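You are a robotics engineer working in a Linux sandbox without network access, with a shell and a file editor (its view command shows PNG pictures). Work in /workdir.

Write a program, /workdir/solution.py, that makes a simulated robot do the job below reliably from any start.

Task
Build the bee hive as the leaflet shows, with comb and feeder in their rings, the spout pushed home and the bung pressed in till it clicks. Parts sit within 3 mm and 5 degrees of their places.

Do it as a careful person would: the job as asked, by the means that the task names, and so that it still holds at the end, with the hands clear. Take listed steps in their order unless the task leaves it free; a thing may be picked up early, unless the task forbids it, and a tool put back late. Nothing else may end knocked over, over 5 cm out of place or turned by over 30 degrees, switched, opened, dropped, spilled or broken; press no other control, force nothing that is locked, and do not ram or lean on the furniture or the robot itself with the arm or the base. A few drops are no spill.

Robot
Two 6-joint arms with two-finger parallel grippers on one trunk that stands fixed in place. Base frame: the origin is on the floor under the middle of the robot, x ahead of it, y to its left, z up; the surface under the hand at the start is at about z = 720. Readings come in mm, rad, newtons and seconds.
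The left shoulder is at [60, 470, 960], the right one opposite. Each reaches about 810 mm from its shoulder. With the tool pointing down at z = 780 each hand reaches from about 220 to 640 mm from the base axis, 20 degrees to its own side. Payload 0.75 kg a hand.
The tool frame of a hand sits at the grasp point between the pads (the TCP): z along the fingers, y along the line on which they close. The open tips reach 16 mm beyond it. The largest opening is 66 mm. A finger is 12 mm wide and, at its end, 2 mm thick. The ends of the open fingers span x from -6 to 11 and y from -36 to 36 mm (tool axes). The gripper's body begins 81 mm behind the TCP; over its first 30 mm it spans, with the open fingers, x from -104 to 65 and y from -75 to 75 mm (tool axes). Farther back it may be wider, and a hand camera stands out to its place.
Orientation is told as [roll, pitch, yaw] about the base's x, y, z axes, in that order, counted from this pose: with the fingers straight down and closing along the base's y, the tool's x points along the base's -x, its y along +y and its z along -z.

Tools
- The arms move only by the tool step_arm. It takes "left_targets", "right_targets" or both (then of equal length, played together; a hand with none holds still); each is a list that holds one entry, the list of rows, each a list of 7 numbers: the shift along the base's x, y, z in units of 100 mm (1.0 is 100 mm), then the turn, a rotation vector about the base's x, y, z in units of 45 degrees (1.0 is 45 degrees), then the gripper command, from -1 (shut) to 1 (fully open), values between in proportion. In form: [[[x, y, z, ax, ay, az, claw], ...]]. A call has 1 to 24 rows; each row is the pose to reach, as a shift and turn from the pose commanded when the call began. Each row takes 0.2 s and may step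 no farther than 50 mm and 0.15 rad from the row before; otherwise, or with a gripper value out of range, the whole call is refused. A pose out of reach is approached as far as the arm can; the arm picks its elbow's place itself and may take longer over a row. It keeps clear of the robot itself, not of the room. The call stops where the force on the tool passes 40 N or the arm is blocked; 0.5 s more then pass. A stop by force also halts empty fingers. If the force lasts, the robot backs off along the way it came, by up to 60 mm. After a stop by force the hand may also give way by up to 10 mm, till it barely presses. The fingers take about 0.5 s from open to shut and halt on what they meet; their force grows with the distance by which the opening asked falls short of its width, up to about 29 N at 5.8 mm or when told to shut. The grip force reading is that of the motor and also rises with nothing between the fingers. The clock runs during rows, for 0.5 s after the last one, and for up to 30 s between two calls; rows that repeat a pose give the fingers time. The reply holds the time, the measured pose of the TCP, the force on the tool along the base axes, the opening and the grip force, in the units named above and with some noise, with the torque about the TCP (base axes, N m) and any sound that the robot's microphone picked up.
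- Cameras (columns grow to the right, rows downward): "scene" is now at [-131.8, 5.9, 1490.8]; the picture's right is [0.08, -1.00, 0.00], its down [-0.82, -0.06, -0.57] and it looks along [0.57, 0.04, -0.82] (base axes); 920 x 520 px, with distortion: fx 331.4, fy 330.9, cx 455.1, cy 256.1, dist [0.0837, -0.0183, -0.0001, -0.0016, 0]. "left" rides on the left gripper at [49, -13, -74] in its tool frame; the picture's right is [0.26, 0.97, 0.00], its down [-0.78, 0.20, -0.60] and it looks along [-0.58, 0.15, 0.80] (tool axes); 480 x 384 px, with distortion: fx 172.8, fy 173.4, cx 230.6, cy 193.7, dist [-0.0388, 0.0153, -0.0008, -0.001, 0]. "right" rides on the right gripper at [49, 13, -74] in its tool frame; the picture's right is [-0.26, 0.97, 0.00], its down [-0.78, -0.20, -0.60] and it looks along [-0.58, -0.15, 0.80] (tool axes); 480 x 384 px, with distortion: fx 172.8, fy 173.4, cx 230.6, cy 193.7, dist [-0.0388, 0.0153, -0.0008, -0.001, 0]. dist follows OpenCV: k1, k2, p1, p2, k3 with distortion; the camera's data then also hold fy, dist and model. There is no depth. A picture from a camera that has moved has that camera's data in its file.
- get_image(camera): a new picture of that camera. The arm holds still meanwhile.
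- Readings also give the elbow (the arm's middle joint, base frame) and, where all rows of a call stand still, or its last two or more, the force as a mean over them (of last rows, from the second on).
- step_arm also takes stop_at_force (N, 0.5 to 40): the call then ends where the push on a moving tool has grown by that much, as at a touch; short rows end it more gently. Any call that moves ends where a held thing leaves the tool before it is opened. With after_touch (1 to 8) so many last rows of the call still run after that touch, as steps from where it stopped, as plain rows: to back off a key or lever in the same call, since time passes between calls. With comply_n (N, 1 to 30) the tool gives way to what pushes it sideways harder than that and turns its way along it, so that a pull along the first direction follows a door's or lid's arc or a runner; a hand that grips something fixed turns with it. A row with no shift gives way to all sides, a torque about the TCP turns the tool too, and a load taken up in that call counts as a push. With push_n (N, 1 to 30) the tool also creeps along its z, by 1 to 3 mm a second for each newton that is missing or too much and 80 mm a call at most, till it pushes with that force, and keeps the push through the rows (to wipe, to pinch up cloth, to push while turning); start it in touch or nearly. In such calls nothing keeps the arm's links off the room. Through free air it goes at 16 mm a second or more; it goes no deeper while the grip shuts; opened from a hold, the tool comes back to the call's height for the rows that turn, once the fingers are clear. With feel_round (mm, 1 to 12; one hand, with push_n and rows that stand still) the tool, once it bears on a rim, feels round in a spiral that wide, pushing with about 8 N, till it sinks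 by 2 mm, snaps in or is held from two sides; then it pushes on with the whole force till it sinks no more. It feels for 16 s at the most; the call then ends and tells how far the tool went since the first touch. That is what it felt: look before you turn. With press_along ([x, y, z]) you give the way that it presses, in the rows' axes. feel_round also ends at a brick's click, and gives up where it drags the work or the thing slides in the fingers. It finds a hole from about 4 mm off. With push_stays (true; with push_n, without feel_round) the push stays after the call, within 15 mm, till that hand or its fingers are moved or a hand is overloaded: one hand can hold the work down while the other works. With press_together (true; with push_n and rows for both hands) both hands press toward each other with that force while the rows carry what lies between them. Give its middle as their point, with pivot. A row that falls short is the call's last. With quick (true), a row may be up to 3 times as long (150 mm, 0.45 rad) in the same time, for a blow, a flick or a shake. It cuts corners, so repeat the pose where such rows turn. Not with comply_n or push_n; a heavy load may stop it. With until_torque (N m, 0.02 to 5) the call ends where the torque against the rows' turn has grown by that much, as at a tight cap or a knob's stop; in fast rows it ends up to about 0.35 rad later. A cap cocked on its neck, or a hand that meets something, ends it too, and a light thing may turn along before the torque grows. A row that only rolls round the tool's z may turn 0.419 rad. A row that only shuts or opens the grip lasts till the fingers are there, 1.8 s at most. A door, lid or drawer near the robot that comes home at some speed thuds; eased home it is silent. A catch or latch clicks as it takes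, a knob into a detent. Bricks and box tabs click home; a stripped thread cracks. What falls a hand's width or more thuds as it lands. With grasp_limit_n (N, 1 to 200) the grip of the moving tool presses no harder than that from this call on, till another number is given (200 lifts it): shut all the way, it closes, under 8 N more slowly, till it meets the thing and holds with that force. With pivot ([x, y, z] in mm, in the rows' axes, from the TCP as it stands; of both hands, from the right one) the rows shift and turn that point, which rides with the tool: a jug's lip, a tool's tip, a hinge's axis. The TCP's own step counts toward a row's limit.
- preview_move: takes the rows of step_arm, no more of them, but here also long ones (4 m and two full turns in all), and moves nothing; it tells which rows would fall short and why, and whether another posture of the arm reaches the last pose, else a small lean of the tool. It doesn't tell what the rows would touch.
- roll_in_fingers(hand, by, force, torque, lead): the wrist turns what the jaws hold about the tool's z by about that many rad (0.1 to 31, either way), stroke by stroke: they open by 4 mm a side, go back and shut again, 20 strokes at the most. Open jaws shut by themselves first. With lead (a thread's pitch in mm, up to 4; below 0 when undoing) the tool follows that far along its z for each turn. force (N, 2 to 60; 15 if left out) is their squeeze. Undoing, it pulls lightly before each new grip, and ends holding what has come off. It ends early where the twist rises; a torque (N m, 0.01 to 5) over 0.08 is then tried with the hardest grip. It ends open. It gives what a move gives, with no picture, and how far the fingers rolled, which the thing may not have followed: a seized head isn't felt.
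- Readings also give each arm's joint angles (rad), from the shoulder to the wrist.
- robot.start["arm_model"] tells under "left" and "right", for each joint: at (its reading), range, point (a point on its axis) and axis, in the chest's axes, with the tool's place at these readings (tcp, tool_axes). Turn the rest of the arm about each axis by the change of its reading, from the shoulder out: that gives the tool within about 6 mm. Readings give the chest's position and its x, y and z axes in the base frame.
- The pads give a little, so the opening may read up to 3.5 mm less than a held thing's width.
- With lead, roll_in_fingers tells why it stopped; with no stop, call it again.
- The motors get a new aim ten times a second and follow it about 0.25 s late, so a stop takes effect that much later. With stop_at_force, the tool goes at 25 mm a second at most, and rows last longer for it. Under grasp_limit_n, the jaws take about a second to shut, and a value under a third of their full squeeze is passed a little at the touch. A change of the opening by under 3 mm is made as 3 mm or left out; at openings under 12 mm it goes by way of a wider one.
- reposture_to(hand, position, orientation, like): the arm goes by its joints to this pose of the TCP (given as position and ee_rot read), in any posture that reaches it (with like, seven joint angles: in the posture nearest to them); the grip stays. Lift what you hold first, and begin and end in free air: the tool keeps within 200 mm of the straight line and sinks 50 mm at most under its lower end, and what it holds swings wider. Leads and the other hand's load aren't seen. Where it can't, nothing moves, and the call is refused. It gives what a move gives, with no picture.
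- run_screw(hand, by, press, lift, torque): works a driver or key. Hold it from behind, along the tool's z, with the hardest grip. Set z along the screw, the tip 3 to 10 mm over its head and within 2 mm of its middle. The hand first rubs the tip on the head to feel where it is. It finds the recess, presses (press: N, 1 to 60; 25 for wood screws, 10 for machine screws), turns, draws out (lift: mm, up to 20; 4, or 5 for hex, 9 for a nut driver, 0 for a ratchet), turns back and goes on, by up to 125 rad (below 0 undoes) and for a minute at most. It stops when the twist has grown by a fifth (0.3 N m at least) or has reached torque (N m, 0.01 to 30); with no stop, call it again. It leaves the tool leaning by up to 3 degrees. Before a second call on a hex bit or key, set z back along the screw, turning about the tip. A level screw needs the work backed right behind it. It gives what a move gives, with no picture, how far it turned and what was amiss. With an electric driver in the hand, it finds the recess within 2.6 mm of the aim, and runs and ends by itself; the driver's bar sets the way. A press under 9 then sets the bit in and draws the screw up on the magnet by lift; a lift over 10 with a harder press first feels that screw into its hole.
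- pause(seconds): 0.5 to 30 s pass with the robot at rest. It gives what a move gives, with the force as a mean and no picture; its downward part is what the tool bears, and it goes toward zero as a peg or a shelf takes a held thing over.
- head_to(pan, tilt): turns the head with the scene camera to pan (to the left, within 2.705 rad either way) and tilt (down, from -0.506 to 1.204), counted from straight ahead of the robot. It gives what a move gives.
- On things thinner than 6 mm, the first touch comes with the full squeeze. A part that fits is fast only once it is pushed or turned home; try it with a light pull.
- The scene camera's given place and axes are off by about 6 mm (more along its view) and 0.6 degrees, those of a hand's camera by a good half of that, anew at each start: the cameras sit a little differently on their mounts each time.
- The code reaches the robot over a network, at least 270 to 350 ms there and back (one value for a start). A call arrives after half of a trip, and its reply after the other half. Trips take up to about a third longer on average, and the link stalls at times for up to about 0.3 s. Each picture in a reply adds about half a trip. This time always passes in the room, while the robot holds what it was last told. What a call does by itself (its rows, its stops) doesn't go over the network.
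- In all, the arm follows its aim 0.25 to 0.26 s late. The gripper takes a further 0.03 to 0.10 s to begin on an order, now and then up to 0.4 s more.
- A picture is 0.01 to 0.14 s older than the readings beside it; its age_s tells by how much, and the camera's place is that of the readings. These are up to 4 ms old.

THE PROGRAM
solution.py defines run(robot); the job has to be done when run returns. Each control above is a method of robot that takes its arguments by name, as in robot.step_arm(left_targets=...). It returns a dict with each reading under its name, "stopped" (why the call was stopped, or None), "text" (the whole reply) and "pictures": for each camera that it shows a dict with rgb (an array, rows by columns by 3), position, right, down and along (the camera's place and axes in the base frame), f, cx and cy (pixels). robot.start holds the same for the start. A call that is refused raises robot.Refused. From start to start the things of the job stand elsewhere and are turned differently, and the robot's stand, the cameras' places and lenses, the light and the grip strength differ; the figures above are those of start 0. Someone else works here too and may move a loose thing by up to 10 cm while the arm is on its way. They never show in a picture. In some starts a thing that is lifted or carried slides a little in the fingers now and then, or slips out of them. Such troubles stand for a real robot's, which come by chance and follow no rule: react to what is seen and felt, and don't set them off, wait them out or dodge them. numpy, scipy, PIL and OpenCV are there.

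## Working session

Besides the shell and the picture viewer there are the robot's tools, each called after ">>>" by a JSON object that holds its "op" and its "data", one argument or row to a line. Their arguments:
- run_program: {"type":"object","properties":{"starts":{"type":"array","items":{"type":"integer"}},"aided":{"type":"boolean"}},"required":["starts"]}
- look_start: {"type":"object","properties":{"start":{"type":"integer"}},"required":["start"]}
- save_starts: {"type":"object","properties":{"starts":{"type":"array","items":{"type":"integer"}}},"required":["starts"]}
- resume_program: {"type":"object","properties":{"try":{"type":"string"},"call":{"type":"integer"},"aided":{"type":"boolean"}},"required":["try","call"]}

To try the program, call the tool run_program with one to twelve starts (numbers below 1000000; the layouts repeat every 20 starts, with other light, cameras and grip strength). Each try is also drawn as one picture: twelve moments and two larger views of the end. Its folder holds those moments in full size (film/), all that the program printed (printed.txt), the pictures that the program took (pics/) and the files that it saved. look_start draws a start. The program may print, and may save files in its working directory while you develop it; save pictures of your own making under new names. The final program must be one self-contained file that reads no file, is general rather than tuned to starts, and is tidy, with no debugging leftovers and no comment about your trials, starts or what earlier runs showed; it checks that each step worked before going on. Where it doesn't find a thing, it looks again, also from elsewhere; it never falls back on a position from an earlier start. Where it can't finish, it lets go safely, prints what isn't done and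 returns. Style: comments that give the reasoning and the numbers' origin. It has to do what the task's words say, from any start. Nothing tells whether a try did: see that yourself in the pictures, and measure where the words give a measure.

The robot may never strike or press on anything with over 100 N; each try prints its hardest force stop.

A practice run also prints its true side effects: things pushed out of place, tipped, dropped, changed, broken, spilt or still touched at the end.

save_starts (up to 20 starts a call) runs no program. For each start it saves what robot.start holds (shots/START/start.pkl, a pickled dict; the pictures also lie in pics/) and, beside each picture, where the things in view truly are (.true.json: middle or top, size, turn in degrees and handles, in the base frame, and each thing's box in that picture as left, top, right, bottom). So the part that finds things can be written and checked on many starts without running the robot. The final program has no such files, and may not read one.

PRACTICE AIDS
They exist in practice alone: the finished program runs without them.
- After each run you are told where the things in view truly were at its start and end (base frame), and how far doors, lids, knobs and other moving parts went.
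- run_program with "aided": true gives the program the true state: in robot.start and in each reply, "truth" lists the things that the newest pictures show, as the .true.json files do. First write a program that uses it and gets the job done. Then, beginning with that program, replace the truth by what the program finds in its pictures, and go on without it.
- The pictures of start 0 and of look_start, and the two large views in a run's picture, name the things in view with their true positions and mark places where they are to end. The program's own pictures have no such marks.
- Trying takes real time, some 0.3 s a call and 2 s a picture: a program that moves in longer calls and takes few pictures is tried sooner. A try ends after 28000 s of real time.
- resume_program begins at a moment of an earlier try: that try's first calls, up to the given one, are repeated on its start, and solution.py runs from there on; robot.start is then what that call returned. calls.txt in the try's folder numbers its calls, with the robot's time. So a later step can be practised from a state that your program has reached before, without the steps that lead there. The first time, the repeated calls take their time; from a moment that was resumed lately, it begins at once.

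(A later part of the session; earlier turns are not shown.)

```bash
cd /workdir/dev; grep -v scene ../runs/018_start3/notes.txt | tail -11 | cut -c1-120; cat > g7.py <<'E'
from lib import *
R=Run(sys.argv[1]); a,b=int(sys.argv[2]),int(sys.argv[3]); last=None
for e in R.log:
    if e['kind']=='call' and a<=e['n']<=b:
        r=e['rep']
        if 'left_position' not in r: print(e['n'],'no reading',list(r)); continue
        q=inverse('left',read_pose(r,'left')); c=np.delete(r['left_joint angles'],2)
        if last is not None: print(e['n'],e['f'][:4],'dq',((q-last[0])*1e3).round().astype(int),'dc',((c-last[1])*1e3).round().astype(int),r['left_position'],r['left_ee_rot'])
        last=q,c
E
python3 g7.py 017_start7 123 131
```

```text
[104] grip left (0, 200) 17.70 32.70
[106]   track left blue frame FAIL met 0.74 sc 0.15 sh 0.12 chi -1 r [0. 0. 0.] [0. 0. 0.]
[106] local [ -3.9 -52.3  48.2] 17.70 [([439.0, 357.0, 785.0], 1)]
[108]   track left blue frame FAIL met 0.72 sc 0.14 sh 0.12 chi -1 r [0. 0. 0.] [0. 0. 0.]
[108] local [ -3.9 -52.3  48.2] 17.70 [([440.0, 357.0, 786.0], 0)]
[110]   track left blue frame FAIL met 0.73 sc 0.15 sh 0.12 chi -1 r [0. 0. 0.] [0. 0. 0.]
[110] local [ -3.9 -52.3  48.2] 17.70 [([441.0, 357.0, 787.0], 0)]
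[112]   track left blue frame FAIL met 0.72 sc 0.09 sh 0.12 chi -1 r [0. 0. 0.] [0. 0. 0.]
[112] local [ -3.9 -52.3  48.2] 17.70 [([439.0, 357.0, 805.0], 1)]
[114]   track left blue frame FAIL met 0.66 sc 0.08 sh 0.12 chi -1 r [0. 0. 0.] [0. 0. 0.]
[114] local [ -3.9 -52.3  48.2] 17.70 [([437.0, 357.0, 823.0], 1)]
123 no reading ['stopped', 'text', 'taken', 'truth']
125 no reading ['stopped', 'text', 'taken', 'truth']
126 step dq [  0  -1   6  -8 -13   0] dc [  0  -2   5  -7 -14  -2] [372.4, -69.6, 809.9] [-0.052, -0.345, -0.829]
127 step dq [ 0 -2  6  7 -2  0] dc [ 0  0  2  7  2 -1] [371.0, -69.2, 809.4] [-0.058, -0.342, -0.825]
128 step dq [ 0  1 -5  1  6 -1] dc [ 0 -2  0  0  2  0] [371.1, -69.3, 810.1] [-0.058, -0.34, -0.825]
129 step dq [ -1   8  11   2 -27  -3] dc [ -2   9  12   1 -26   0] [371.3, -69.8, 802.8] [-0.061, -0.347, -0.826]
130 step dq [ 0 12 -3  0 -8  0] dc [ 0 14 -7  0 -6  0] [371.6, -70.2, 796.9] [-0.061, -0.346, -0.826]
131 no reading ['stopped', 'text', 'taken', 'truth']
```

```bash
cd /workdir/dev; cat > g7.py <<'E'
from lib import *
R=Run(sys.argv[1]); a,b=int(sys.argv[2]),int(sys.argv[3]); s=sys.argv[4]; A=[];P=[]
for e in R.log:
    if e['kind']=='call' and a<=e['n']<=b:
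        r=e['rep']
        if 'left_position' in r: A.append(np.r_[r[s+'_position'],np.array(r[s+'_ee_rot'])*1e3,inverse(s,read_pose(r,s))*1e3,np.delete(r[s+'_joint angles'],2)*1e3])
        elif e['kw']['camera']==s: P.append(np.r_[e['pic']['position'],np.array(e['pic']['along'])*1e3,np.array(e['pic']['right'])*1e3])
A=np.array(A); print(len(A),A.std(0)); print(np.diff(A,axis=0).std(0)/1.414); print((A-A.mean(0))[:12].round(1)); P=np.array(P); print((P-P.mean(0))[:10].round(1))
E
python3 g7.py 017_start7 107 160 right; python3 - <<'E'
from lib import *
R=Run('018'); 
for e in R.log:
    if e['kind']=='call' and 105<=e['n']<=110:
        r=e['rep']; print(e['n'],e['f'],r.get('left_position'),r.get('left_ee_rot'),r.get('left_joint angles'),e.get('pic',{}).get('position'),e.get('pic',{}).get('along'))
E
```

```text
35 [0.22 0.5  0.74 1.38 0.46 1.62 0.74 2.53 2.4  0.58 1.02 0.91 0.45 2.78 2.8  1.   0.   0.97]
[0.05 0.06 0.04 0.42 0.24 0.35 0.13 0.43 0.78 0.3  0.69 0.26 0.12 0.46 0.46 0.24 0.   0.24]
[[-0.6 -1.   1.1  3.   1.9 -4.  -0.9 -5.6  6.  -2.  -0.2  2.2 -0.7 -4.8  6.8 -1.1  0.   1.3]
 [-0.5 -0.9  1.1  3.   1.9 -4.  -0.8 -5.1  5.  -2.   0.   2.6 -0.7 -4.8  4.8 -1.1  0.   1.3]
 [-0.5 -0.8  1.1  3.  -0.1 -4.  -1.1 -4.3  4.7 -0.2  0.7  1.8 -0.7 -4.8  4.8 -1.1  0.   1.3]
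 [-0.4 -0.7  1.   3.  -0.1 -2.  -0.9 -2.6  1.7 -0.8  2.8  1.5 -0.7 -4.8  4.8 -1.1  0.   1.3]
 [-0.4 -0.6  1.   1.  -0.1 -2.  -0.9 -4.   4.3  0.1  0.   0.5 -0.7 -4.8  4.8 -1.1  0.   1.3]
 [-0.3 -0.5  0.9  1.  -0.1 -2.  -0.8 -3.3  3.4  0.1  0.1  0.8 -0.7 -2.8  4.8 -1.1  0.   1.3]
 [-0.1 -0.6  0.7  1.  -0.1 -2.  -1.1 -2.5  2.5 -0.   0.4  0.6 -0.7 -2.8  2.8 -1.1  0.   1.3]
 [ 0.  -0.5  0.7  1.  -0.1 -1.  -1.  -1.5  0.5 -0.3  1.6  0.7 -0.7 -2.8  2.8 -1.1  0.   1.3]
 [ 0.1 -0.4  0.7 -1.  -0.1 -1.  -1.  -2.5  2.4  0.5 -0.9 -0.  -0.7 -2.8  1.8 -1.1  0.   1.3]
 [ 0.1 -0.3  0.6 -1.  -0.1 -1.  -0.8 -2.2  2.2  0.5 -1.   0.  -0.7 -0.8  1.8 -1.1  0.   1.3]
 [ 0.2 -0.2  0.6 -1.  -0.1 -1.  -0.7 -1.7  1.3  0.5 -0.8  0.4  0.3 -0.8  1.8 -1.1  0.   1.3]
 [ 0.2 -0.1  0.5 -1.  -0.1  1.  -0.5 -0.3 -1.  -0.1  1.  -0.1  0.3 -0.8 -0.2 -1.1  0.   1.3]]
[[-0.9 -1.4  1.1  1.3  0.4 -1.4 -0.3  1.9  2.6]
 [-0.8 -1.2  1.1  1.2  0.4 -1.2 -0.3  1.7  1.9]
 [-0.3 -0.5  0.6  1.1  0.4 -0.6 -0.4  1.3  0.8]
 [-0.1 -0.3  0.5  0.9  0.4 -0.4 -0.4  0.9  0.1]
 [ 0.   0.   0.5  0.7  0.3 -0.2 -0.4  0.5 -0.6]
 [ 0.2  0.   0.4  0.5  0.2 -0.2 -0.3  0.2 -0.9]
 [ 0.3  0.3  0.  -0.   0.1  0.1 -0.1 -0.4 -1.1]
 [ 0.3  0.3  0.  -0.4 -0.1  0.2  0.1 -0.8 -1.1]
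 [ 0.3  0.4 -0.3 -0.7 -0.2  0.3  0.2 -1.  -0.9]
 [ 0.3  0.4 -0.5 -0.9 -0.3  0.4  0.3 -1.2 -0.7]]
105 step_arm [393.0, 385.5, 798.0] [0.018, 0.169, 1.04] [0.161, 0.354, 0.0, 2.068, 0.209, 0.81, 1.047] None None
106 get_image None None None [387.3 347.2 879.5] [ 0.07  0.46 -0.89]
107 pause [393.9, 385.3, 798.8] [0.016, 0.168, 1.04] [0.161, 0.353, 0.0, 2.065, 0.209, 0.81, 1.047] None None
108 get_image None None None [388.  346.8 880.5] [ 0.08  0.46 -0.88]
109 pause [394.8, 385.0, 799.8] [0.012, 0.166, 1.038] [0.162, 0.353, 0.0, 2.065, 0.209, 0.81, 1.047] None None
110 get_image None None None [388.6 346.7 881.3] [ 0.08  0.46 -0.88]
```

```bash
cd /workdir/dev; cat > t.py <<'E'
from ed import *
span('f_rig.py','def slack(side, q):','def strain','')
sub('f_rig.py','ROOM = 15.0',"""# N, from the parts' volumes; the small ones are too light to matter.
WEIGHT = {'blue frame': 3.3, 'green frame': 2.8, 'first yellow frame': 2.6,
          'second yellow frame': 2.6, 'lid': 2.2, 'comb': 0.4}
ROOM = 15.0""")
sub('f_rig.py',"""    # -- commands
""",'''    # -- commands

    def slack(self, side, q):
        """Sag and play of the joints, in rad.

        At rest the command minus the reading is the sag plus or minus the play, by
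        the way the joint last moved. Both grow with the weight that a joint bears.
        """
        points, _, T = links(side, q)
        out = (norm(points[3, :2] - SHOULDER[side][:2]) / 550) ** 2
        sag = np.array([0, -5 - 15 * out, -12 - 4 * out, 0, 3, 0]) * 1e-3
        play = np.array([5.5, 4 + 11 * out, 7, 2.3, 1.5, 3.3]) * 1e-3
        name = self.held(side)
        if name in WEIGHT:
            centre = apply(T @ self.world.local[name], SHAPES[name].centre)
            bend = WEIGHT[name] * jacobian(side, q, centre)[2] / STIFFNESS
            return sag + bend, play + 0.3 * np.abs(bend)
        return sag, play
''')
sub('f_rig.py',' slack(side, q)',' self.slack(side, q)',0)
sub('dev/mock.py',"built.slack=lambda s,q:","Rig.slack=lambda r,s,q:")
sub('f_rig.py',"""    def travel(self""",'''    def wiggle(self, side, T, point, axes, reach):
        """Makes for the pose T while the wrist strokes a point to and fro across axes' z.

        The strokes pass through the middle in ever new directions, so a part that
        stands on the rim of its seat is bound to come over it.
        """
        q = inverse(side, T)
        if q is None:
            raise Setback(f'the {side} arm cannot go there')
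        J = np.kron(np.eye(2), axes.T) @ jacobian(side, q, apply(T @ inv(self.world.pose(side)), point))
        # 50 mm a rad makes a turn about the axis count as its stroke at the pegs.
        strokes = np.linalg.pinv(J[[0, 1, 5], 3:] * [[1], [1], [50]], 0.05)
        path = []
        for k in range(10):
            stroke = reach * min(1, (k + 2) / 6) * np.array([np.cos(2.4 * k), np.sin(2.4 * k), 0.3 * (k % 3 - 1)])
            path += [q + np.r_[0, 0, 0, strokes @ stroke], q]
        self.drive(side, path, free=False, hold=1)

    def travel(self''')
sub('e_world.py',"""        if (met < GOOD_FIT and sight.match(T, 0)[0] < GOOD_SCORE) or sight.edges(T)[1] < 0.2:
            return False
""","""        rows, share = sight.edges(T)
        if len(rows) < 15 or (share < 0.2 and reach > 12):
            return False
        if met < GOOD_FIT + max(0, 4 / len(rows) - 0.06) and sight.match(T, 0)[0] < GOOD_SCORE:
            return False
""")
sub('g_job.py',"if world.sight(picture, name).edges(T)[1] > 0.25:","if len(world.sight(picture, name).edges(T)[0]) > 20:")
E
python3 t.py; cat > x3.py <<'E'

def stack(self, name):
    world, hover = self.world, GUIDE[name] + 4
    before = 45
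    side, G, goal = self.make_handy(name, alike(name, world.pose('floor') @ SEATS[name]), before)
    seat, watcher = inv(world.pose('floor')) @ goal, other_side(side)
    tool = lambda *o: self.tool_for(name, world.pose('floor') @ seat @ shift(*o))
    left = lambda: _miss(name, world.pose(name), world.pose('floor') @ seat)[0].round(1)
    self.watch(watcher, name, goal, [goal @ shift(0, 0, z) @ G for z in (hover, 0, before)])
    self.see_hive(self.picture(watcher))
    self.pick(side, name, G)
    self.travel(side, inverse(side, goal @ shift(0, 0, before) @ G))
    world.loosen(name, spread(2, 2))
    self.see(side, name); self.see(watcher, name)
    rng = np.random.default_rng(0)
    for k in range(16):
        a = rng.random() * 6.28; stray = np.array([np.cos(a), np.sin(a)]) * (0, 0, 2, 3)[k % 4]
        self.slide(side, tool(*stray, hover + 1), 4); out = [k, stray.round(1), left()]
        self.see(watcher, name); out += [left()]
        self.slide(side, tool(*stray, 7), 2, free=False); out += ['down', left()]
        for reach in (3, 5):
            if left()[2] > 8.7:
                self.wiggle(side, tool(*stray, 6), world.pose(name)[:3, 3], goal[:3, :3], reach); out += ['wig', left()]
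        if left()[2] <= 8.7:
            self.slide(side, tool(0, 0, -1), 3, free=False); out += ['in', left()]
        world.loosen(name, spread(1, 1)); world.loosen('floor', SLID); self.see(watcher, name); out += ['seen', left()]
        note('TRIAL', *out)
        self.lift(side, 35 - left()[2]); self.see(watcher, name)
    raise KeyboardInterrupt
Job.stack = stack
E
python3 mk.py 4 017_start7 4 x3.py
```

```text
resume 017_start7 call 97
```

>>> {"op": "resume_program", "data": {
  "try": "017_start7",
  "call": 97
}}

```text
start 7: the program ran to its end; ended at 483 s after 135 calls; force stops 0; side effects: hive brood is still touched; picture: runs/019_start7/film.png
truly, at the start (base frame, mm): hive floor middle [507.0, -41.0, 738.0], turned 29.0 degrees; wax comb middle [603.0, 289.0, 744.0], turned 19.0 degrees; blue brood frame middle [395.0, 275.0, 763.0], turned -60.0 degrees; entrance spout middle [414.0, 150.0, 739.0], turned -87.0 degrees; green riser frame middle [576.0, 154.0, 756.0], turned -87.0 degrees; yellow honey frame middle [570.0, -235.0, 753.0], turned -90.0 degrees; yellow honey frame middle [412.0, -395.0, 753.0], turned -90.0 degrees; orange feeder middle [345.0, -194.0, 742.0], turned 92.0 degrees; hive lid middle [570.0, -395.0, 744.0], turned -90.0 degrees; cork bung middle [310.0, -392.0, 734.0], turned -150.0 degrees; honey board middle [495.0, -315.0, 735.0], turned -90.0 degrees; brood board middle [497.0, 230.0, 735.0], turned -87.0 degrees
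truly, at the end (base frame, mm): hive floor middle [408.0, -35.0, 738.0], turned -138.0 degrees; wax comb middle [418.0, -47.0, 762.0], turned -18.0 degrees; blue brood frame middle [422.0, -49.0, 819.0], turned -140.0 degrees; entrance spout middle [414.0, 150.0, 739.0], turned -87.0 degrees; green riser frame middle [576.0, 154.0, 756.0], turned -87.0 degrees; yellow honey frame middle [570.0, -235.0, 753.0], turned -90.0 degrees; yellow honey frame middle [412.0, -395.0, 753.0], turned -90.0 degrees; orange feeder middle [345.0, -194.0, 742.0], turned 92.0 degrees; hive lid middle [570.0, -395.0, 744.0], turned -90.0 degrees; cork bung middle [310.0, -392.0, 734.0], turned -150.0 degrees; honey board middle [495.0, -315.0, 735.0], turned -90.0 degrees; bee hive leaflet middle [810.0, -86.0, 853.0], turned -99.0 degrees; brood board middle [497.0, 230.0, 735.0], turned -87.0 degrees
truly, parts that move: corn mill crank turns from 0 (shut) to 360 (open) degrees: -0 at the start, -0 to -0 on the way, -0 at the end
real 308 s, cpu 12 s, calls 232 | [232]   track right blue frame ok met 0.66 sc 0.70 sh 0.72 chi 2 r [ 0.  -0.8 -0.2] [-0.4 -0.  -0.3]
```

```bash
cd /workdir; f=$(ls -d runs/* | tail -1)/notes.txt; grep -E "TRIAL|SETB|STOP|SOUND" $f | sed 's/  */ /g; s/\[ /[/g'; grep track $f | sed -n 1,14p | cut -c1-120
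```

```text
[115] TRIAL 0 [-0. -0.] [-1. 0.6 15.6] [-0.9 1. 15.7] down [-0.8 0.4 10.6] wig [-2.2 -1.1 2.1] in [-1.8 -0.4 0.7] seen [-1.1 -0.3 0.8]
[122] TRIAL 1 [-0. 0.] [-0.8 -1. 14.5] [-0.4 -1.1 14.5] down [-0.4 -0.5 5.8] in [-0.2 -0.3 0.3] seen [0.3 -0.7 0.7]
[130] TRIAL 2 [1.9 0.5] [0.7 -0.6 13.6] [0.7 -0.1 13.6] down [0.7 2.7 9.8] wig [2.4 -0.5 3.6] in [2.6 1.2 2.1] seen [1.1 0.6 2.8]
[138] TRIAL 3 [3. 0.3] [2.2 -0. 14.5] [2.1 0. 14.4] down [3.9 0.6 11.6] wig [2.6 3.8 11.6] wig [5.4 5.3 11.7] seen [5.1 4.6 12.1]
[145] TRIAL 4 [0. -0.] [1.2 -1.5 12.2] [1.3 -1.6 12.4] down [-0.2 0.5 7.1] in [-0.2 1. 1. ] seen [-0.5 0.5 1.1]
[152] TRIAL 5 [0. -0.] [-1.3 -2.1 13. ] [-1.2 -2. 13. ] down [1. -1.2 5.2] in [0.2 -0.5 0.6] seen [0.2 -0.2 0.7]
[160] TRIAL 6 [-1.6 -1.2] [-2.4 -0.6 14.3] [-2.4 -0.4 14.4] down [-2.6 1.2 11.9] wig [-2.1 2.5 11.9] wig [-4.8 2.9 11.2] seen [-5.1 2.7 11.9]
[168] TRIAL 7 [-0.4 -3. ] [-1.5 -2.1 16.1] [-1.4 -2.2 16. ] down [0.3 -0.9 11.1] wig [-2.1 -4.5 1.6] in [-1.5 1.6 0.9] seen [-0.7 0.9 1.1]
[175] TRIAL 8 [-0. -0.] [-0.4 0.3 15.2] [-0.3 0.4 15.1] down [0.3 0.5 5.9] in [-1. 0.5 0.7] seen [-0.2 -0.2 0.9]
[183] TRIAL 9 [0. -0.] [-0.1 -0.3 14. ] [-0.3 -0. 13.8] down [-0.1 2.2 10.9] wig [1.4 -1.9 2.7] in [1.8 2.7 1. ] seen [0.7 1.1 1.4]
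[191] TRIAL 10 [0.8 -1.8] [0.7 -1.2 15.3] [0.6 -1.2 15.3] down [0.7 0. 10.9] wig [1.9 -3.7 1.8] in [2.8 1.6 0.9] seen [1.2 0.8 1.2]
[200] TRIAL 11 [3. 0.1] [2.6 -1.1 13.5] [2.5 -1. 13.5] down [3.2 2.2 12.2] wig [3.8 4.5 12.2] wig [-1.1 -1.1 2.9] in [-0.9 0. 1.1] seen [0.1 0.4 1.3]
[207] TRIAL 12 [0. -0.] [-0.7 0.7 14.3] [-0.5 0.8 14.3] down [0.4 -1. 5.5] in [-0.7 1.7 1.2] seen [-0.5 0.9 1.4]
[214] TRIAL 13 [0. 0.] [-1.3 -0.5 15.1] [-1.2 -0.4 14.9] down [0.5 1. 7.6] in [-0. 1.4 1.2] seen [-0.1 0.5 1.3]
[222] TRIAL 14 [-0.3 -2. ] [-1. -2.4 15.4] [-1. -2.1 15.3] down [-0.1 -0.5 10.7] wig [-2.3 0.9 7.1] in [-0.9 3.3 2.6] seen [0.6 2. 2.5]
[230] TRIAL 15 [1.4 2.7] [1.1 4.2 15.7] [1.2 4.2 15.7] down [1.8 4. 12.4] wig [0.5 4.8 10. ] wig [-1.3 9.4 11.1] seen [-0.3 9.4 11.7]
[99]   track right floor ok met 0.61 sc 0.68 sh 0.88 chi 1 r [ 0.2 -0.8 -0.6] [-0.3  0.   0.2]
[101]   track left blue frame ok met 0.61 sc 0.51 sh 0.70 chi 0 r [-0.  -0.1 -0.3] [-0.1 -0.1  0. ]
[108]   track left floor FAIL met 0.00 sc 0.01 sh 0.03 chi -1 r [0. 0. 0.] [0. 0. 0.]
[108]   track left blue frame ok met 0.53 sc 0.22 sh 0.53 chi 0 r [ 0.4  0.1 -0.1] [-0.1 -0.1 -0. ]
[109]   track right floor ok met 0.54 sc 0.19 sh 0.39 chi 3 r [0.1 0.1 0.5] [-0.7 -0.4  0.6]
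[109]   track right blue frame ok met 0.61 sc 0.69 sh 0.71 chi 4 r [ 0.8  0.3 -0.8] [-0.4 -0.1 -0.4]
[111]   track right floor ok met 0.71 sc 0.03 sh 0.22 chi 3 r [-0.2 -1.  -1.2] [-0.4  0.3 -0.1]
[111]   track right blue frame ok met 0.64 sc 0.60 sh 0.82 chi 4 r [0.3 1.7 0.1] [0.  0.3 0.2]
[115]   track right floor ok met 0.63 sc 0.03 sh 0.20 chi 4 r [-3.3 -0.6 -0.7] [ 0.1  3.3 -1.9]
[115]   track right blue frame ok met 0.64 sc 0.59 sh 0.86 chi 0 r [0.2 0.  0.2] [-0.5  0.2  0.3]
[117]   track right floor ok met 0.52 sc 0.17 sh 0.33 chi 6 r [-0.5  0.5 -0.6] [ 0.9 -0.4  0.7]
[117]   track right blue frame ok met 0.62 sc 0.67 sh 0.72 chi 1 r [-0.   0.3 -0. ] [ 0.  -0.1 -0.4]
[119]   track right floor ok met 0.76 sc 0.05 sh 0.22 chi 7 r [-0.9  1.  -1.9] [ 1.1  0.7 -0.3]
[119]   track right blue frame ok met 0.71 sc 0.61 sh 0.82 chi 2 r [0.7 0.7 0.1] [ 0.1 -0.2  0.5]
```

```bash
cd /workdir; wc -l src/*.py; cat src/g_job.py
```

```text
  161 src/a_geom.py
  237 src/b_shapes.py
  190 src/c_vision.py
   90 src/d_arm.py
  270 src/e_world.py
  309 src/f_rig.py
  602 src/g_job.py
 1859 total
# ---------------------------------------------------------------- the job

def seat_at(z):
    return shift(0, 0, FLOOR_H + z)


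# Where each part belongs, in the floor's frame and in the leaflet's order. The
# frames are 60, 45, 40 and 40 high, and a honey frame's bottom is 5 thick.
# Every part goes in along its own -z.
SEATS = {
    'comb': seat_at(0),
    'blue frame': seat_at(0),
    'spout': seat_at(HOLE_Z) @ shift(0, SPOUT_SHANK - HALF, 0) @ turn(X, 90) @ turn(Z, 90),
    'green frame': seat_at(60),
    'first yellow frame': seat_at(105),
    'second yellow frame': seat_at(145),
    'feeder': seat_at(150),
    'lid': seat_at(185),
    'bung': seat_at(185 + LID_H - BUNG_SHANK),
}
# How far before its seat a part first meets the ring, the pegs or the hole.
GUIDE = dict.fromkeys(SEATS, PEG_H) | {'comb': 5, 'feeder': 4, 'spout': SPOUT_SHANK, 'bung': BUNG_SHANK}
# A part that doesn't go in is drawn back and offered again, at last a little aside.
STRAYS = ((0, 0), (0, 0), (0, 0), (1.3, 0), (-1.3, 0), (0, 1.3), (0, -1.3))
LEANS = range(-50, 51, 10)
AROUND = range(0, 360, 20)
FOUND = 0.2     # the least search score that is worth a closer look
SLID = spread((1, 1, 0), (0, 0, 0.5))       # what a touch may do to a thing on the table


def grasp(point, azimuth, lean):
    """The tool's pose with the spot 8 mm behind the fingertips at this point.

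    It leans about the line on which the fingers close, so the pads stay upright.
    """
    return shift(*point) @ turn(Z, azimuth) @ turn(Y, lean) @ DOWN @ shift(-FINGER_X, 0, -8)


def tiptoe(point, azimuth, lean):
    """Like grasp(), with the fingertips' lowest spot at the point."""
    corner = FINGER[-1, 1] * np.clip(lean / 20, -1, 1)
    return shift(0, 0, FINGER[-1, 1] * abs(np.sin(lean * DEG)) - corner * np.sin(lean * DEG)) @ \
        grasp(point, azimuth, lean) @ shift(corner, 0, -8)


def grasps(name):
    """The ways to hold a part, in its own frame, and its width between the pads."""
    if name == 'lid':       # by a batten, the tips 2.5 mm over the plate
        return [grasp((0, y, LID_H + 10.5), azimuth, lean)
                for y in (-49.3, 49.3) for azimuth in (0, 180) for lean in LEANS], 16.5
    if name == 'floor':     # across its ring, only to drag it
        return [tiptoe((0, 0, FLOOR_H), azimuth, lean) for azimuth in AROUND for lean in LEANS[1:-1]], 62
    if name == 'spout':     # from behind by its rear half, leaving the shank free
        return [inv(SHAPES[name].rest) @ grasp((-15, 0, 12), azimuth, sign * lean)
                for azimuth, sign in ((0, -1), (180, 1)) for lean in range(10, 51, 10)], 22
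    if SHAPES[name].round:
        z, width = {'comb': (14, 48), 'feeder': (19, 33), 'bung': (23, 27.6)}[name]
        return [grasp((0, 0, z), azimuth, lean) for azimuth in AROUND for lean in LEANS], width
    z = SHAPES[name].edges[:, 2].max() - PEG_H - 17     # by a wall; a peg fits between the pads
    return [turn(Z, wall) @ grasp((0, -PEG_X, z), azimuth, lean)
            for wall in (0, 90, 180, 270) for azimuth in (0, 180) for lean in LEANS], HALF - INNER


def alike(name, T):
    """The poses in which a part is as well placed as in T."""
    if name in ('blue frame', 'floor'):
        return [T]
    return [T @ turn(Z, angle) for angle in (AROUND if SHAPES[name].round else (0, 180))]


def nearest(name, T, goal):
    """The goal turned about its axis as near to the pose T as serves equally well."""
    if SHAPES[name].round:
        return goal @ turn(Z, heading((inv(goal) @ T)[:3, 0]))
    return max(alike(name, goal), key=lambda G: G[:3, 0] @ T[:3, 0])


def miss(name, T, goal):
    """The offset along the goal's axes and the degrees by which a part misses it."""
    D = inv(nearest(name, T, goal)) @ T
    return (inv(goal) @ T)[:3, 3], norm(rotvec(D[:3, :3])) / DEG


class Job(Rig):

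    def __init__(self, robot):
        super().__init__(robot)
        self.built = []
        self.inspected = set()      # loose parts seen from near by since they last moved
        self.source = {}            # where each part was picked up
        self.views = 0

    # -- finding the parts

    def loose(self):
        return [name for name in self.world.parts() if name not in BOARDS and not self.world.parent[name]]

    def lay_out(self, name, F):
        self.world.put(name, None, F @ SHAPES[name].rest, spread((12, 12, 5), (4, 4, 6)))

    def overview(self):
        """Parks the arms and brings the layout up to date from the scene camera."""
        world = self.world
        for side in SIDES:
            self.park(side)
        picture = self.picture('scene')
        if 'scene camera' not in world.local:
            world.put('scene camera', None, picture.told, spread(6, 0.6))
        new = []
        for name in SHAPES:
            if world.parent.get(name) or (name == 'floor' and self.built):
                continue
            score = 0
            if name in world.local:
                sight, T = world.sight(picture, name), world.relative('scene camera', name)[0]
                score = sight.match(T, 2)[0]
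                if score > 2 * FOUND or sight.edges(T)[1] < 0.6 or name in BOARDS:
                    continue
            found = world.search(picture, name)
            if found and found[0][0] > max(FOUND, 1.5 * score):
                self.lay_out(name, found[0][1])
                self.inspected.discard(name)
                new.append(name)
        for name in new:
            world.stand(name)
            world.track(picture, name)

    def spot(self, picture, name, untwin=False):
        """Finds a loose part in a hand's picture, also if it has been moved."""
        world = self.world
        if world.track(picture, name, untwin):
            return True
        self.inspected.discard(name)
        for score, F in world.search(picture, name, world.pose(name)[:3, 3], 130)[:3]:
            before = copy.deepcopy(world.__dict__)
            self.lay_out(name, F)
            if score > FOUND and world.stand(name) and world.track(picture, name, True):
                return True
            world.__dict__ = before
        return False

    def inspect(self, name, side):
        """Looks at a loose part from near by; at the blue frame from its front or back."""
        world, shape = self.world, SHAPES[name]
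        for _ in range(3):
            T = world.pose(name)
            yaw = heading(T[:3, 0])
            azimuths = range(0, 360, 30)
            if name == 'blue frame':
                azimuths = [yaw + a + b for a in (-90, 90) for b in (-35, 0, 35)]
            # Rolling the wrist from view to view sets its errors apart from the camera's.
            self.views += 1
            roll, twirl = (0, 1.3, -1.3)[self.views % 3], (0.5, -0.5)[self.views % 2]
            q = self.viewpoint(side, apply(T, shape.centre), np.array([130, 165, 210]) + shape.radius,
                               azimuths, (55, 45) if name == 'blue frame' else (60, 75, 45),
                               lambda q, _: 0.4 * abs(q[5] - roll) + 0.5 * abs(q[3] - twirl),
                               room=25 + 3 * np.sqrt(world.doubt(None, side)[:3, :3].trace() / 3))
            if q is None:
                break
            self.travel(side, q, FULL_OPENING)
            if not self.spot(self.picture(side), name, untwin=True):
                break
            D = inv(T) @ world.pose(name)
            if norm(D[:3, 3]) < 40 and (name != 'blue frame' or abs(D[0, 0]) > 0.8):
                self.inspected.add(name)
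                return
        raise Setback(f'the {name} is not where it seemed to be')

    def nearer_side(self, name):
        middle = np.mean(self.world.area(), 0)[1]
        return 'left' if self.world.pose(name)[1, 3] > middle else 'right'

    def make_sure_of(self, name):
        if name not in self.world.local:
            raise Setback(f'the {name} is nowhere to be seen')
        if name not in self.inspected:
            self.inspect(name, self.nearer_side(name))

    def survey(self):
        """Finds all parts. Seeing each from near by also calibrates the arms."""
        for side in SIDES:
            for name in self.loose():
                if name == 'floor' or (self.nearer_side(name) == side and name not in self.inspected):
                    self.inspect(name, side)
            self.park(side)

    def see_hive(self, picture):
        """Fits the hive's parts that show well; tells whether any did."""
        world, seen = self.world, False
        for name in [name for name in ['floor'] + self.built if not SHAPES[name].round][::-1][:3]:
            T = world.relative(f'{picture.camera} camera', name)[0]
            if len(world.sight(picture, name).edges(T)[0]) > 20:
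                seen |= world.track(picture, name)
        return seen

    def see(self, side, name):
        """Fits the hive and a part on it or on its way there; tells whether both showed."""
        picture = self.picture(side)
        return self.see_hive(picture) & self.world.track(picture, name)

    # -- taking hold

    def plan(self, name, ways, goals=(), rise=0, ignore=(), moved=np.eye(4)):
        """The hand and grasp that serve best both where the part is and at one of the goals."""
        here, (choices, width) = self.world.pose(name) @ moved, ways
        options = []
        for side, (index, G) in itertools.product(SIDES, enumerate(choices)):
            T = here @ G
            take = [inverse(side, T @ shift(0, 0, -back)) for back in (0, 25, 55)]
            cost = max(map(strain, take)) + 1.5 * (1 + T[2, 2])
            for goal in (goals or [here]) if cost < np.inf else ():
                give = [inverse(side, goal @ shift(0, 0, z) @ G) for z in (0, rise)]
                options.append((cost + max(map(strain, give)), side, index, take, give, goal))
        obstacles = {side: self.obstacles(side, [name, *ignore]) for side in SIDES}
        itself = Solids([(here, SHAPES[name].solids)])
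        good, room_here, opening = [], {}, min(width + 20, FULL_OPENING)
        for cost, side, index, take, give, goal in sorted(options, key=first):
            if cost == np.inf or (good and cost > min(good, key=first)[0]):
                break
            if (side, index) not in room_here:
                room_here[side, index] = min(self.clearance(side, take, obstacles[side], opening),
                                             self.clearance(side, take[:1], itself, opening) + 4)
            room = room_here[side, index]
            if room > 3:
                room = min(room, self.clearance(side, give, obstacles[side], min(width + 12, opening)))
            if room > 3:
                good.append((cost + 0.1 * max(0, 9 - room), side, choices[index], goal))
        if not good:
            raise Setback(f'no way to grasp the {name}')
        return min(good, key=first)[1:]

    def reach(self, side, name, G, opening, near=24, tolerance=1.5):
        """Brings the hand to so near before the grasp G, looking at the part last thing."""
        world = self.world
        self.travel(side, inverse(side, world.pose(name) @ G @ shift(0, 0, -55)), opening)
        planned = world.pose(name) @ G
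        if world.parent[name]:
            world.loosen('floor', SLID)
            seen = self.see_hive(self.picture(side))
        else:
            world.loosen(name, SLID if name != 'spout' else spread(0.5, 1))
            seen = self.spot(self.picture(side), name)
        T = world.pose(name) @ G
        if not seen or distance_apart(T, planned) > 25:
            raise Setback(f'the {name} is not where it was')
        self.slide(side, T @ shift(0, 0, -near))
        self.settle(side, T @ shift(0, 0, -near), world.pose(side)[:3, 3], (tolerance, tolerance, 2.5))
        return T

    def shut(self, side, name, width, force=200):
        self.grip(side, 0, force)
        if not width - 5 < self.world.opening[side] < width + 3:
            self.world.loosen(name, spread(5, 3))
            raise Setback(f'the fingers missed the {name}')

    def pick(self, side, name, G):
        world, width = self.world, grasps(name)[1]
        T = self.reach(side, name, G, min(width + 20, FULL_OPENING))
        self.slide(side, T, 8)
        self.settle(side, T, world.pose(side)[:3, 3], (1.2, 1.2, 1.5))
        self.shut(side, name, width)
        self.source.setdefault(name, world.pose(name))
        world.attach(name, side, spread(2, 2))
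        self.lift(side, 25)

    def let_go(self, side, name, parent, rise=35):
        self.grip(side, min(grasps(name)[1] + 12, FULL_OPENING))
        self.world.attach(name, parent, spread(1, 1))
        self.lift(side, rise)

    def tool_for(self, name, goal):
        """The tool's pose that puts the held part at the goal."""
        T = self.world.pose(name)
        if T[:3, 0] @ goal[:3, 0] > 0.97:       # a round part needn't be turned the last bit
            goal = nearest(name, T, goal)
        return goal @ inv(self.world.local[name])

    def set_down(self, side, name, goal):
        world = self.world
        self.travel(side, inverse(side, shift(0, 0, 25) @ self.tool_for(name, goal)))
        world.loosen(name, spread(2, 2))
        world.track(self.picture(side), name)
        T = self.tool_for(name, goal)
        self.slide(side, shift(0, 0, 8) @ T)
        self.slide(side, shift(0, 0, -1) @ T, 4, free=False)
        self.let_go(side, name, None)
        world.loosen(name, spread(2, 2))
        world.stand(name)

    def relocate(self, name, goals):
        side, G, goal = self.plan(name, grasps(name), goals, 25)
        self.park(other_side(side))
        self.pick(side, name, G)
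        self.set_down(side, name, goal)
        del self.source[name]

    def make_handy(self, name, goals, rise):
        """Plans a part's way to one of the goals; if no grasp serves both ends, turns it first."""
        try:
            return self.plan(name, grasps(name), goals, rise)
        except Setback:
            turned = []
            for angle in (90, 180, 270):
                with contextlib.suppress(Setback):
                    self.plan(name, grasps(name), goals, rise, moved=turn(Z, angle))
                    turned.append(self.world.pose(name) @ turn(Z, angle))
            if not turned:
                raise
        self.relocate(name, turned)
        self.inspect(name, self.nearer_side(name))
        return self.plan(name, grasps(name), goals, rise)

    # -- the floor

    def site(self):
        """Where the floor is to lie: between the boards, near the table's front edge.

        There both arms reach the top of the hive. The entrance faces the left
        shoulder, so that this arm pushes the spout straight away from itself.
        """
        centre = np.mean([self.world.pose(board)[:3, 3] for board in BOARDS], 0) - 80 * X
        return shift(*centre[:2], TABLE_Z) @ turn(Z, heading(SHOULDER['left'] - centre) + 90)

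    def free_spots(self, name, keep_off):
        """Footprints on level ground, away from the other parts and these points."""
        world, site = self.world, self.site()[:3, 3]
        others = Solids(world.groups((name, *BOARDS, *SIDES)))
        low, high = world.area()
        spots = []
        for point in grid(*map(np.arange, low + (70, 150), high - (110, 150), (15, 15)), [0]):
            heights = {world.ground(name, shift(*point + 12 * np.array([x, y, 0])))
                       for x in (-1, 1) for y in (-1, 1)}
            if len(heights) > 1 or None in heights:
                continue
            point[2] = heights.pop()
            room = min(others.distance(point[None] + 20 * Z, 200)[0], norm(keep_off - point).min() - 115)
            if room > SHAPES[name].radius + 8:
                spots.append((norm(point - site) - 4 * min(room, 70), shift(*point)))
        return [F for _, F in sorted(spots, key=first)]

    def clear_site(self):
        """Sets the small parts aside that lie in the floor's way or next to the site."""
        site = self.site()
        way = np.linspace(apply(self.world.pose('floor'), SHAPES['floor'].centre), site[:3, 3], 8)
        keep_off = np.vstack([way, apply(site, -45 * Y)])
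        for name in ('feeder', 'bung', 'comb'):
            if norm(keep_off - self.world.pose(name)[:3, 3]).min() < 112 + SHAPES[name].radius:
                self.make_sure_of(name)
                goals = [T for F in self.free_spots(name, keep_off)[:30:6] for T in alike(name, F)[::2]]
                self.relocate(name, goals)

    def plan_drag(self, goal):
        """The hand, grasp and course that bring the floor nearest to the goal."""
        world, shape = self.world, SHAPES['floor']
        here, middle = world.pose('floor'), shift(*shape.centre)
        A, B = here @ middle, goal @ middle
        way, angle = B[:3, 3] - A[:3, 3], wrap(heading(B[:3, 0]) - heading(A[:3, 0]))
        solids = Solids(world.groups(('floor', *SIDES)))
        skin = np.vstack([box_edges(solid, 12)[:, :3] for solid in shape.solids[-2:]])
        turns = [angle * share for share in (1, 0.75, 0.5, 0.3, 0.15, 0)]
        turns += [-np.sign(angle) * step for step in (90, 60, 30)] if abs(angle) > 120 else []
        courses = []
        for share, degrees in itertools.product((1, 0.5, 0), turns):
            left = (1 - share) * norm(way) + min(abs(wrap(angle - degrees)), 170) * 0.9
            course = [shift(*share * way * min(1, 1.5 * s)) @ A @ turn(Z, degrees * s) @ inv(middle)
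                      for s in np.linspace(0, 1, 13)]
            rooms = [solids.distance(apply(T, skin)).min() for T in course]
            if (share or degrees) and min(rooms) > min(5, rooms[0] - 0.5):
                courses.append((left, course))
        starts = [(side, G) for side, G in itertools.product(SIDES, grasps('floor')[0])
                  if strain(inverse(side, here @ G @ shift(0, 0, -55))) < np.inf]
        for _, course in sorted(courses, key=first):
            options = []
            for side, G in starts:
                path = [inverse(side, T @ G) for T in course[::2]]
                cost = max(map(strain, path))
                if cost < 2 and np.abs(np.diff(path, axis=0)).max() < 0.9:
                    options.append((cost + 4 * (1 + G[2, 2]), side, G, path))
            for _, side, G, path in sorted(options, key=first)[:40]:
                if self.clearance(side, path, self.obstacles(side, ['floor']), FULL_OPENING) > 10:
                    return side, G, course
        raise Setback('no way to move the floor')

    def lay_floor(self):
        """Drags the floor to the site by its ring, in as many grasps as the turn takes."""
        world, goal = self.world, self.site()
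        for _ in range(6):
            self.make_sure_of('floor')
            offset, degrees = miss('floor', world.pose('floor'), goal)
            if norm(offset) < 15 and degrees < 8:
                return
            side, G, course = self.plan_drag(goal)
            self.park(other_side(side))
            # The ring is only 4 mm narrower than the open fingers, and 5 mm high.
            T = self.reach(side, 'floor', G, FULL_OPENING, near=10, tolerance=0.8)
            self.slide(side, shift(0, 0, -1.5) @ T, 4, free=False)
            self.shut(side, 'floor', grasps('floor')[1])
            world.attach('floor', side, spread(1, 1))
            poses = [T @ G for T in course]
            self.drive(side, [q for A, B in zip(poses, poses[1:]) for q in straight(side, A, B, 25)], False, 1)
            self.grip(side, FULL_OPENING)
            world.attach('floor', None, spread(3, (2, 2, 8)))
            world.stand('floor')
            self.lift(side, 40)
            self.inspect('floor', side)
        raise Setback('the floor does not get to its place')

    # -- building

    def watch(self, side, name, goal, tools):
        """Puts this hand's camera where it sees the part go in, clear of the other's poses."""
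        world, worker, width = self.world, other_side(side), grasps(name)[1]
        more = [group for T in tools for group in arm_solids(worker, inverse(worker, T), width + 12)]
        more += [(goal @ shift(0, 0, z), SHAPES[name].solids) for z in (0, 45)]
        screen = Solids(more[:3] + world.groups((name, *SIDES)))
        skin, mount = apply(goal @ shift(0, 0, 5), SHAPES[name].skin[::3]), world.local[f'{side} camera']

        def cost(q, _):
            return 2 * screen.hide(skin, (forward(side, q) @ mount)[:3, 3]).mean()

        q = self.viewpoint(side, apply(goal, SHAPES[name].centre),
                           np.array([130, 160, 200, 240]) + SHAPES[name].radius, AROUND,
                           (50, 60, 40) if name == 'feeder' else (30, 40, 20), cost, more)
        if q is None:
            raise Setback(f'no view of the place for the {name}')
        self.travel(side, q, FULL_OPENING)

    def stack(self, name):
        """Takes a part and puts it into its ring, onto its pegs or into its hole."""
        world, hover = self.world, GUIDE[name] + 4
        before = {'blue frame': 45, 'feeder': 55}.get(name, hover + 15)     # clear of comb and walls
        side, G, goal = self.make_handy(name, alike(name, world.pose('floor') @ SEATS[name]), before)
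        seat, watcher = inv(world.pose('floor')) @ goal, other_side(side)

        def tool(*offset):
            return self.tool_for(name, world.pose('floor') @ seat @ shift(*offset))

        def left_to_go():
            return miss(name, world.pose(name), world.pose('floor') @ seat)[0]

        self.park(watcher)
        self.pick(side, name, G)
        self.watch(watcher, name, goal, [goal @ shift(0, 0, z) @ G for z in (hover, 0, before)])
        self.travel(side, inverse(side, goal @ shift(0, 0, before) @ G))
        world.loosen(name, spread(2, 2))
        world.loosen('floor', SLID)
        if not self.see(side, name) | self.see(watcher, name):
            raise Setback(f'the {name} or the hive is not where it should be')
        for stray in STRAYS:
            self.slide(side, tool(*stray, hover), 8)
            self.see(watcher, name)
            self.settle(side, tool(*stray, hover), world.pose(name)[:3, 3], axes=goal[:3, :3])
            # Half way first: if the part stands on its guide, that presses but lightly.
            for depth in (GUIDE[name] / 2, -1):
                self.slide(side, tool(*stray, depth), 3, free=False)
                if left_to_go()[2] > depth + 3.5:
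                    break
            world.loosen(name, spread(1.5, 1.5))
            world.loosen('floor', spread((4, 4, 0), (0, 0, 2)) if name == 'spout' else SLID)
            seen = self.see(watcher, name)
            offset = left_to_go()
            if seen and offset[2] < max(0.6 * GUIDE[name], 2.5) and norm(offset[:2]) < 3:
                break
            self.slide(side, shift(*goal[:3, 2] * (hover + 2 - offset[2])) @ world.pose(side))
            self.see(side, name)
        else:
            raise Setback(f'the {name} does not go into its place')
        self.let_go(side, name, 'floor', before + 5)
        self.look_over(name, (side, watcher))

    def look_over(self, name, sides):
        self.world.loosen('floor', SLID)
        if not any([self.see(side, name) for side in sides]):
            raise Setback(f'the {name} is not to be seen in its place')

    def draw_spout(self):
        """Slides the spout back, since the chocks beside it leave no room for a deep grasp."""
        world, rest = self.world, SHAPES['spout'].rest
        if 'spout' in self.source and norm((self.source['spout'] - world.pose('spout'))[:3, 3]) < 6:
            return
        # The chocks reach up to its axis. The tips rest on them, and pinch lightly.
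        choices = [inv(rest) @ tiptoe((-8, 0, 12), azimuth, lean) for azimuth in (0, 180) for lean in LEANS]
        side, G, _ = self.plan('spout', (choices, 10))
        T = self.reach(side, 'spout', G, 29, near=14, tolerance=0.9)
        self.slide(side, shift(0, 0, -2) @ T, 4, free=False)
        self.shut(side, 'spout', 22, force=10)
        world.attach('spout', side, spread(0.5, 1))
        self.slide(side, shift(*15 * world.pose('spout')[:3, 2]) @ shift(0, 0, -0.5) @ T, 4, free=False)
        self.let_go(side, 'spout', None)
        world.loosen('spout', spread(3, 2))
        world.stand('spout')
        self.source['spout'] = world.pose('spout')

    def push_spout(self):
        """Pushes the spout home with one finger while the other backs the wall from inside.

        So the light hive bears no net force and stays where it is.
        """
        world = self.world
        home = HALF - INNER + SPOUT_LENGTH - SPOUT_SHANK
        width = home + max(miss('spout', world.local['spout'], SEATS['spout'])[0][2], 0)
        choices = [grasp((0, -INNER - width / 2, HOLE_Z), azimuth, lean) for azimuth in (0, 180) for lean in LEANS]
        side, G, _ = self.plan('blue frame', (choices, width), ignore=['spout'])
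        self.park(other_side(side))
        T = self.reach(side, 'blue frame', G, FULL_OPENING, tolerance=1.0)
        self.slide(side, T, 8)
        self.grip(side, 0)
        self.slide(side, shift(*world.pose('floor')[:3, 1] * (width - home) / 2) @ T, 2, free=False)
        self.grip(side, 0)
        left = world.opening[side] - home
        world.put('spout', 'floor', SEATS['spout'] @ shift(0, 0, max(left, 0)), spread((0.5, 0.5, 1.5), 1))
        self.grip(side, min(home + left + 12, FULL_OPENING))
        self.lift(side, 70)
        world.loosen('floor', spread((3, 3, 0), (0, 0, 2)))
        self.look_over('spout', [side])

    def press_bung(self):
        """Presses the bung's head with the shut fingers, ever harder, till it clicks."""
        world = self.world
        choices = [tiptoe((0, 0, BUNG_H + 1), azimuth, lean) for azimuth in AROUND for lean in LEANS]
        side, G, _ = self.plan('bung', (choices, 0))
        T = self.reach(side, 'bung', G, 0, near=10)
        self.slide(side, shift(0, 0, -3) @ T, 4, free=False)
        for force in (12, 18, 24, 30, 35):
            if 'click' not in self.heard:
                self.press(side, -force * Z)
        self.lift(side, 50)
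        self.grip(side, FULL_OPENING)
        world.loosen('bung', spread((0.3, 0.3, 4), 1))
        self.look_over('bung', SIDES)

    def confirm(self, name):
        """Takes in that a part sits in its seat, if what was seen allows it."""
        world = self.world
        seat = nearest(name, world.local[name], SEATS[name])
        offset, degrees = miss(name, world.local[name], seat)

        def measure():
            T, J = world.relative('floor', name)
            return twist(inv(T) @ seat), J

        play = spread((1.2, 1.2, 0.3), (0.5, 0.5, 90)) if SHAPES[name].round else spread(0.4, 0.3)
        if np.abs(offset).max() > 3 or not world.update(measure, play, gate=30):
            if name not in ('spout', 'bung') or offset[2] > GUIDE[name] - 2 or norm(offset[:2]) > 4:
                world.attach(name, None, spread(1, 1))
            raise Setback(f'the {name} is {norm(offset):.1f} mm and {degrees:.0f} degrees off')
        self.built.append(name)

    def place(self, name):
        if self.world.parent.get(name) != 'floor':
            self.make_sure_of(name)
            if name == 'spout':
                self.draw_spout()
            self.heard = ''
            self.stack(name)
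        if name == 'spout':
            self.push_spout()
        if name == 'bung':
            self.press_bung()
        self.confirm(name)

    # -- the whole

    def free_hands(self):
        """After a setback: puts back what is still held, opens the fingers and draws off."""
        world = self.world
        for side in SIDES:
            name = self.held(side)
            if name and name != 'floor' and world.opening[side] > grasps(name)[1] - 5:
                self.lift(side, 25)
                self.set_down(side, name, self.source[name])
            elif name or self.asked[side] == 0:
                self.grip(side, min(world.opening[side] + 14, FULL_OPENING))
                if name:
                    world.attach(name, None, spread(10, 10))
                    self.inspected.discard(name)
                self.lift(side, 40)

    def steps(self):
        return [self.survey, self.clear_site, self.lay_floor] + [
            functools.partial(self.place, name) for name in SEATS]

    def begin(self):
        self.take(self.robot.head_to(pan=0.0, tilt=0.8))
        for side in SIDES:
            self.world.track(self.picture(side), side)


def run(robot):
    job = Job(robot)
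    job.begin()
    for step in job.steps():
        for _ in range(3):
            try:
                job.free_hands()
                job.overview()
                step()
                break
            except Setback as setback:
                print(setback)
        else:
            return
```

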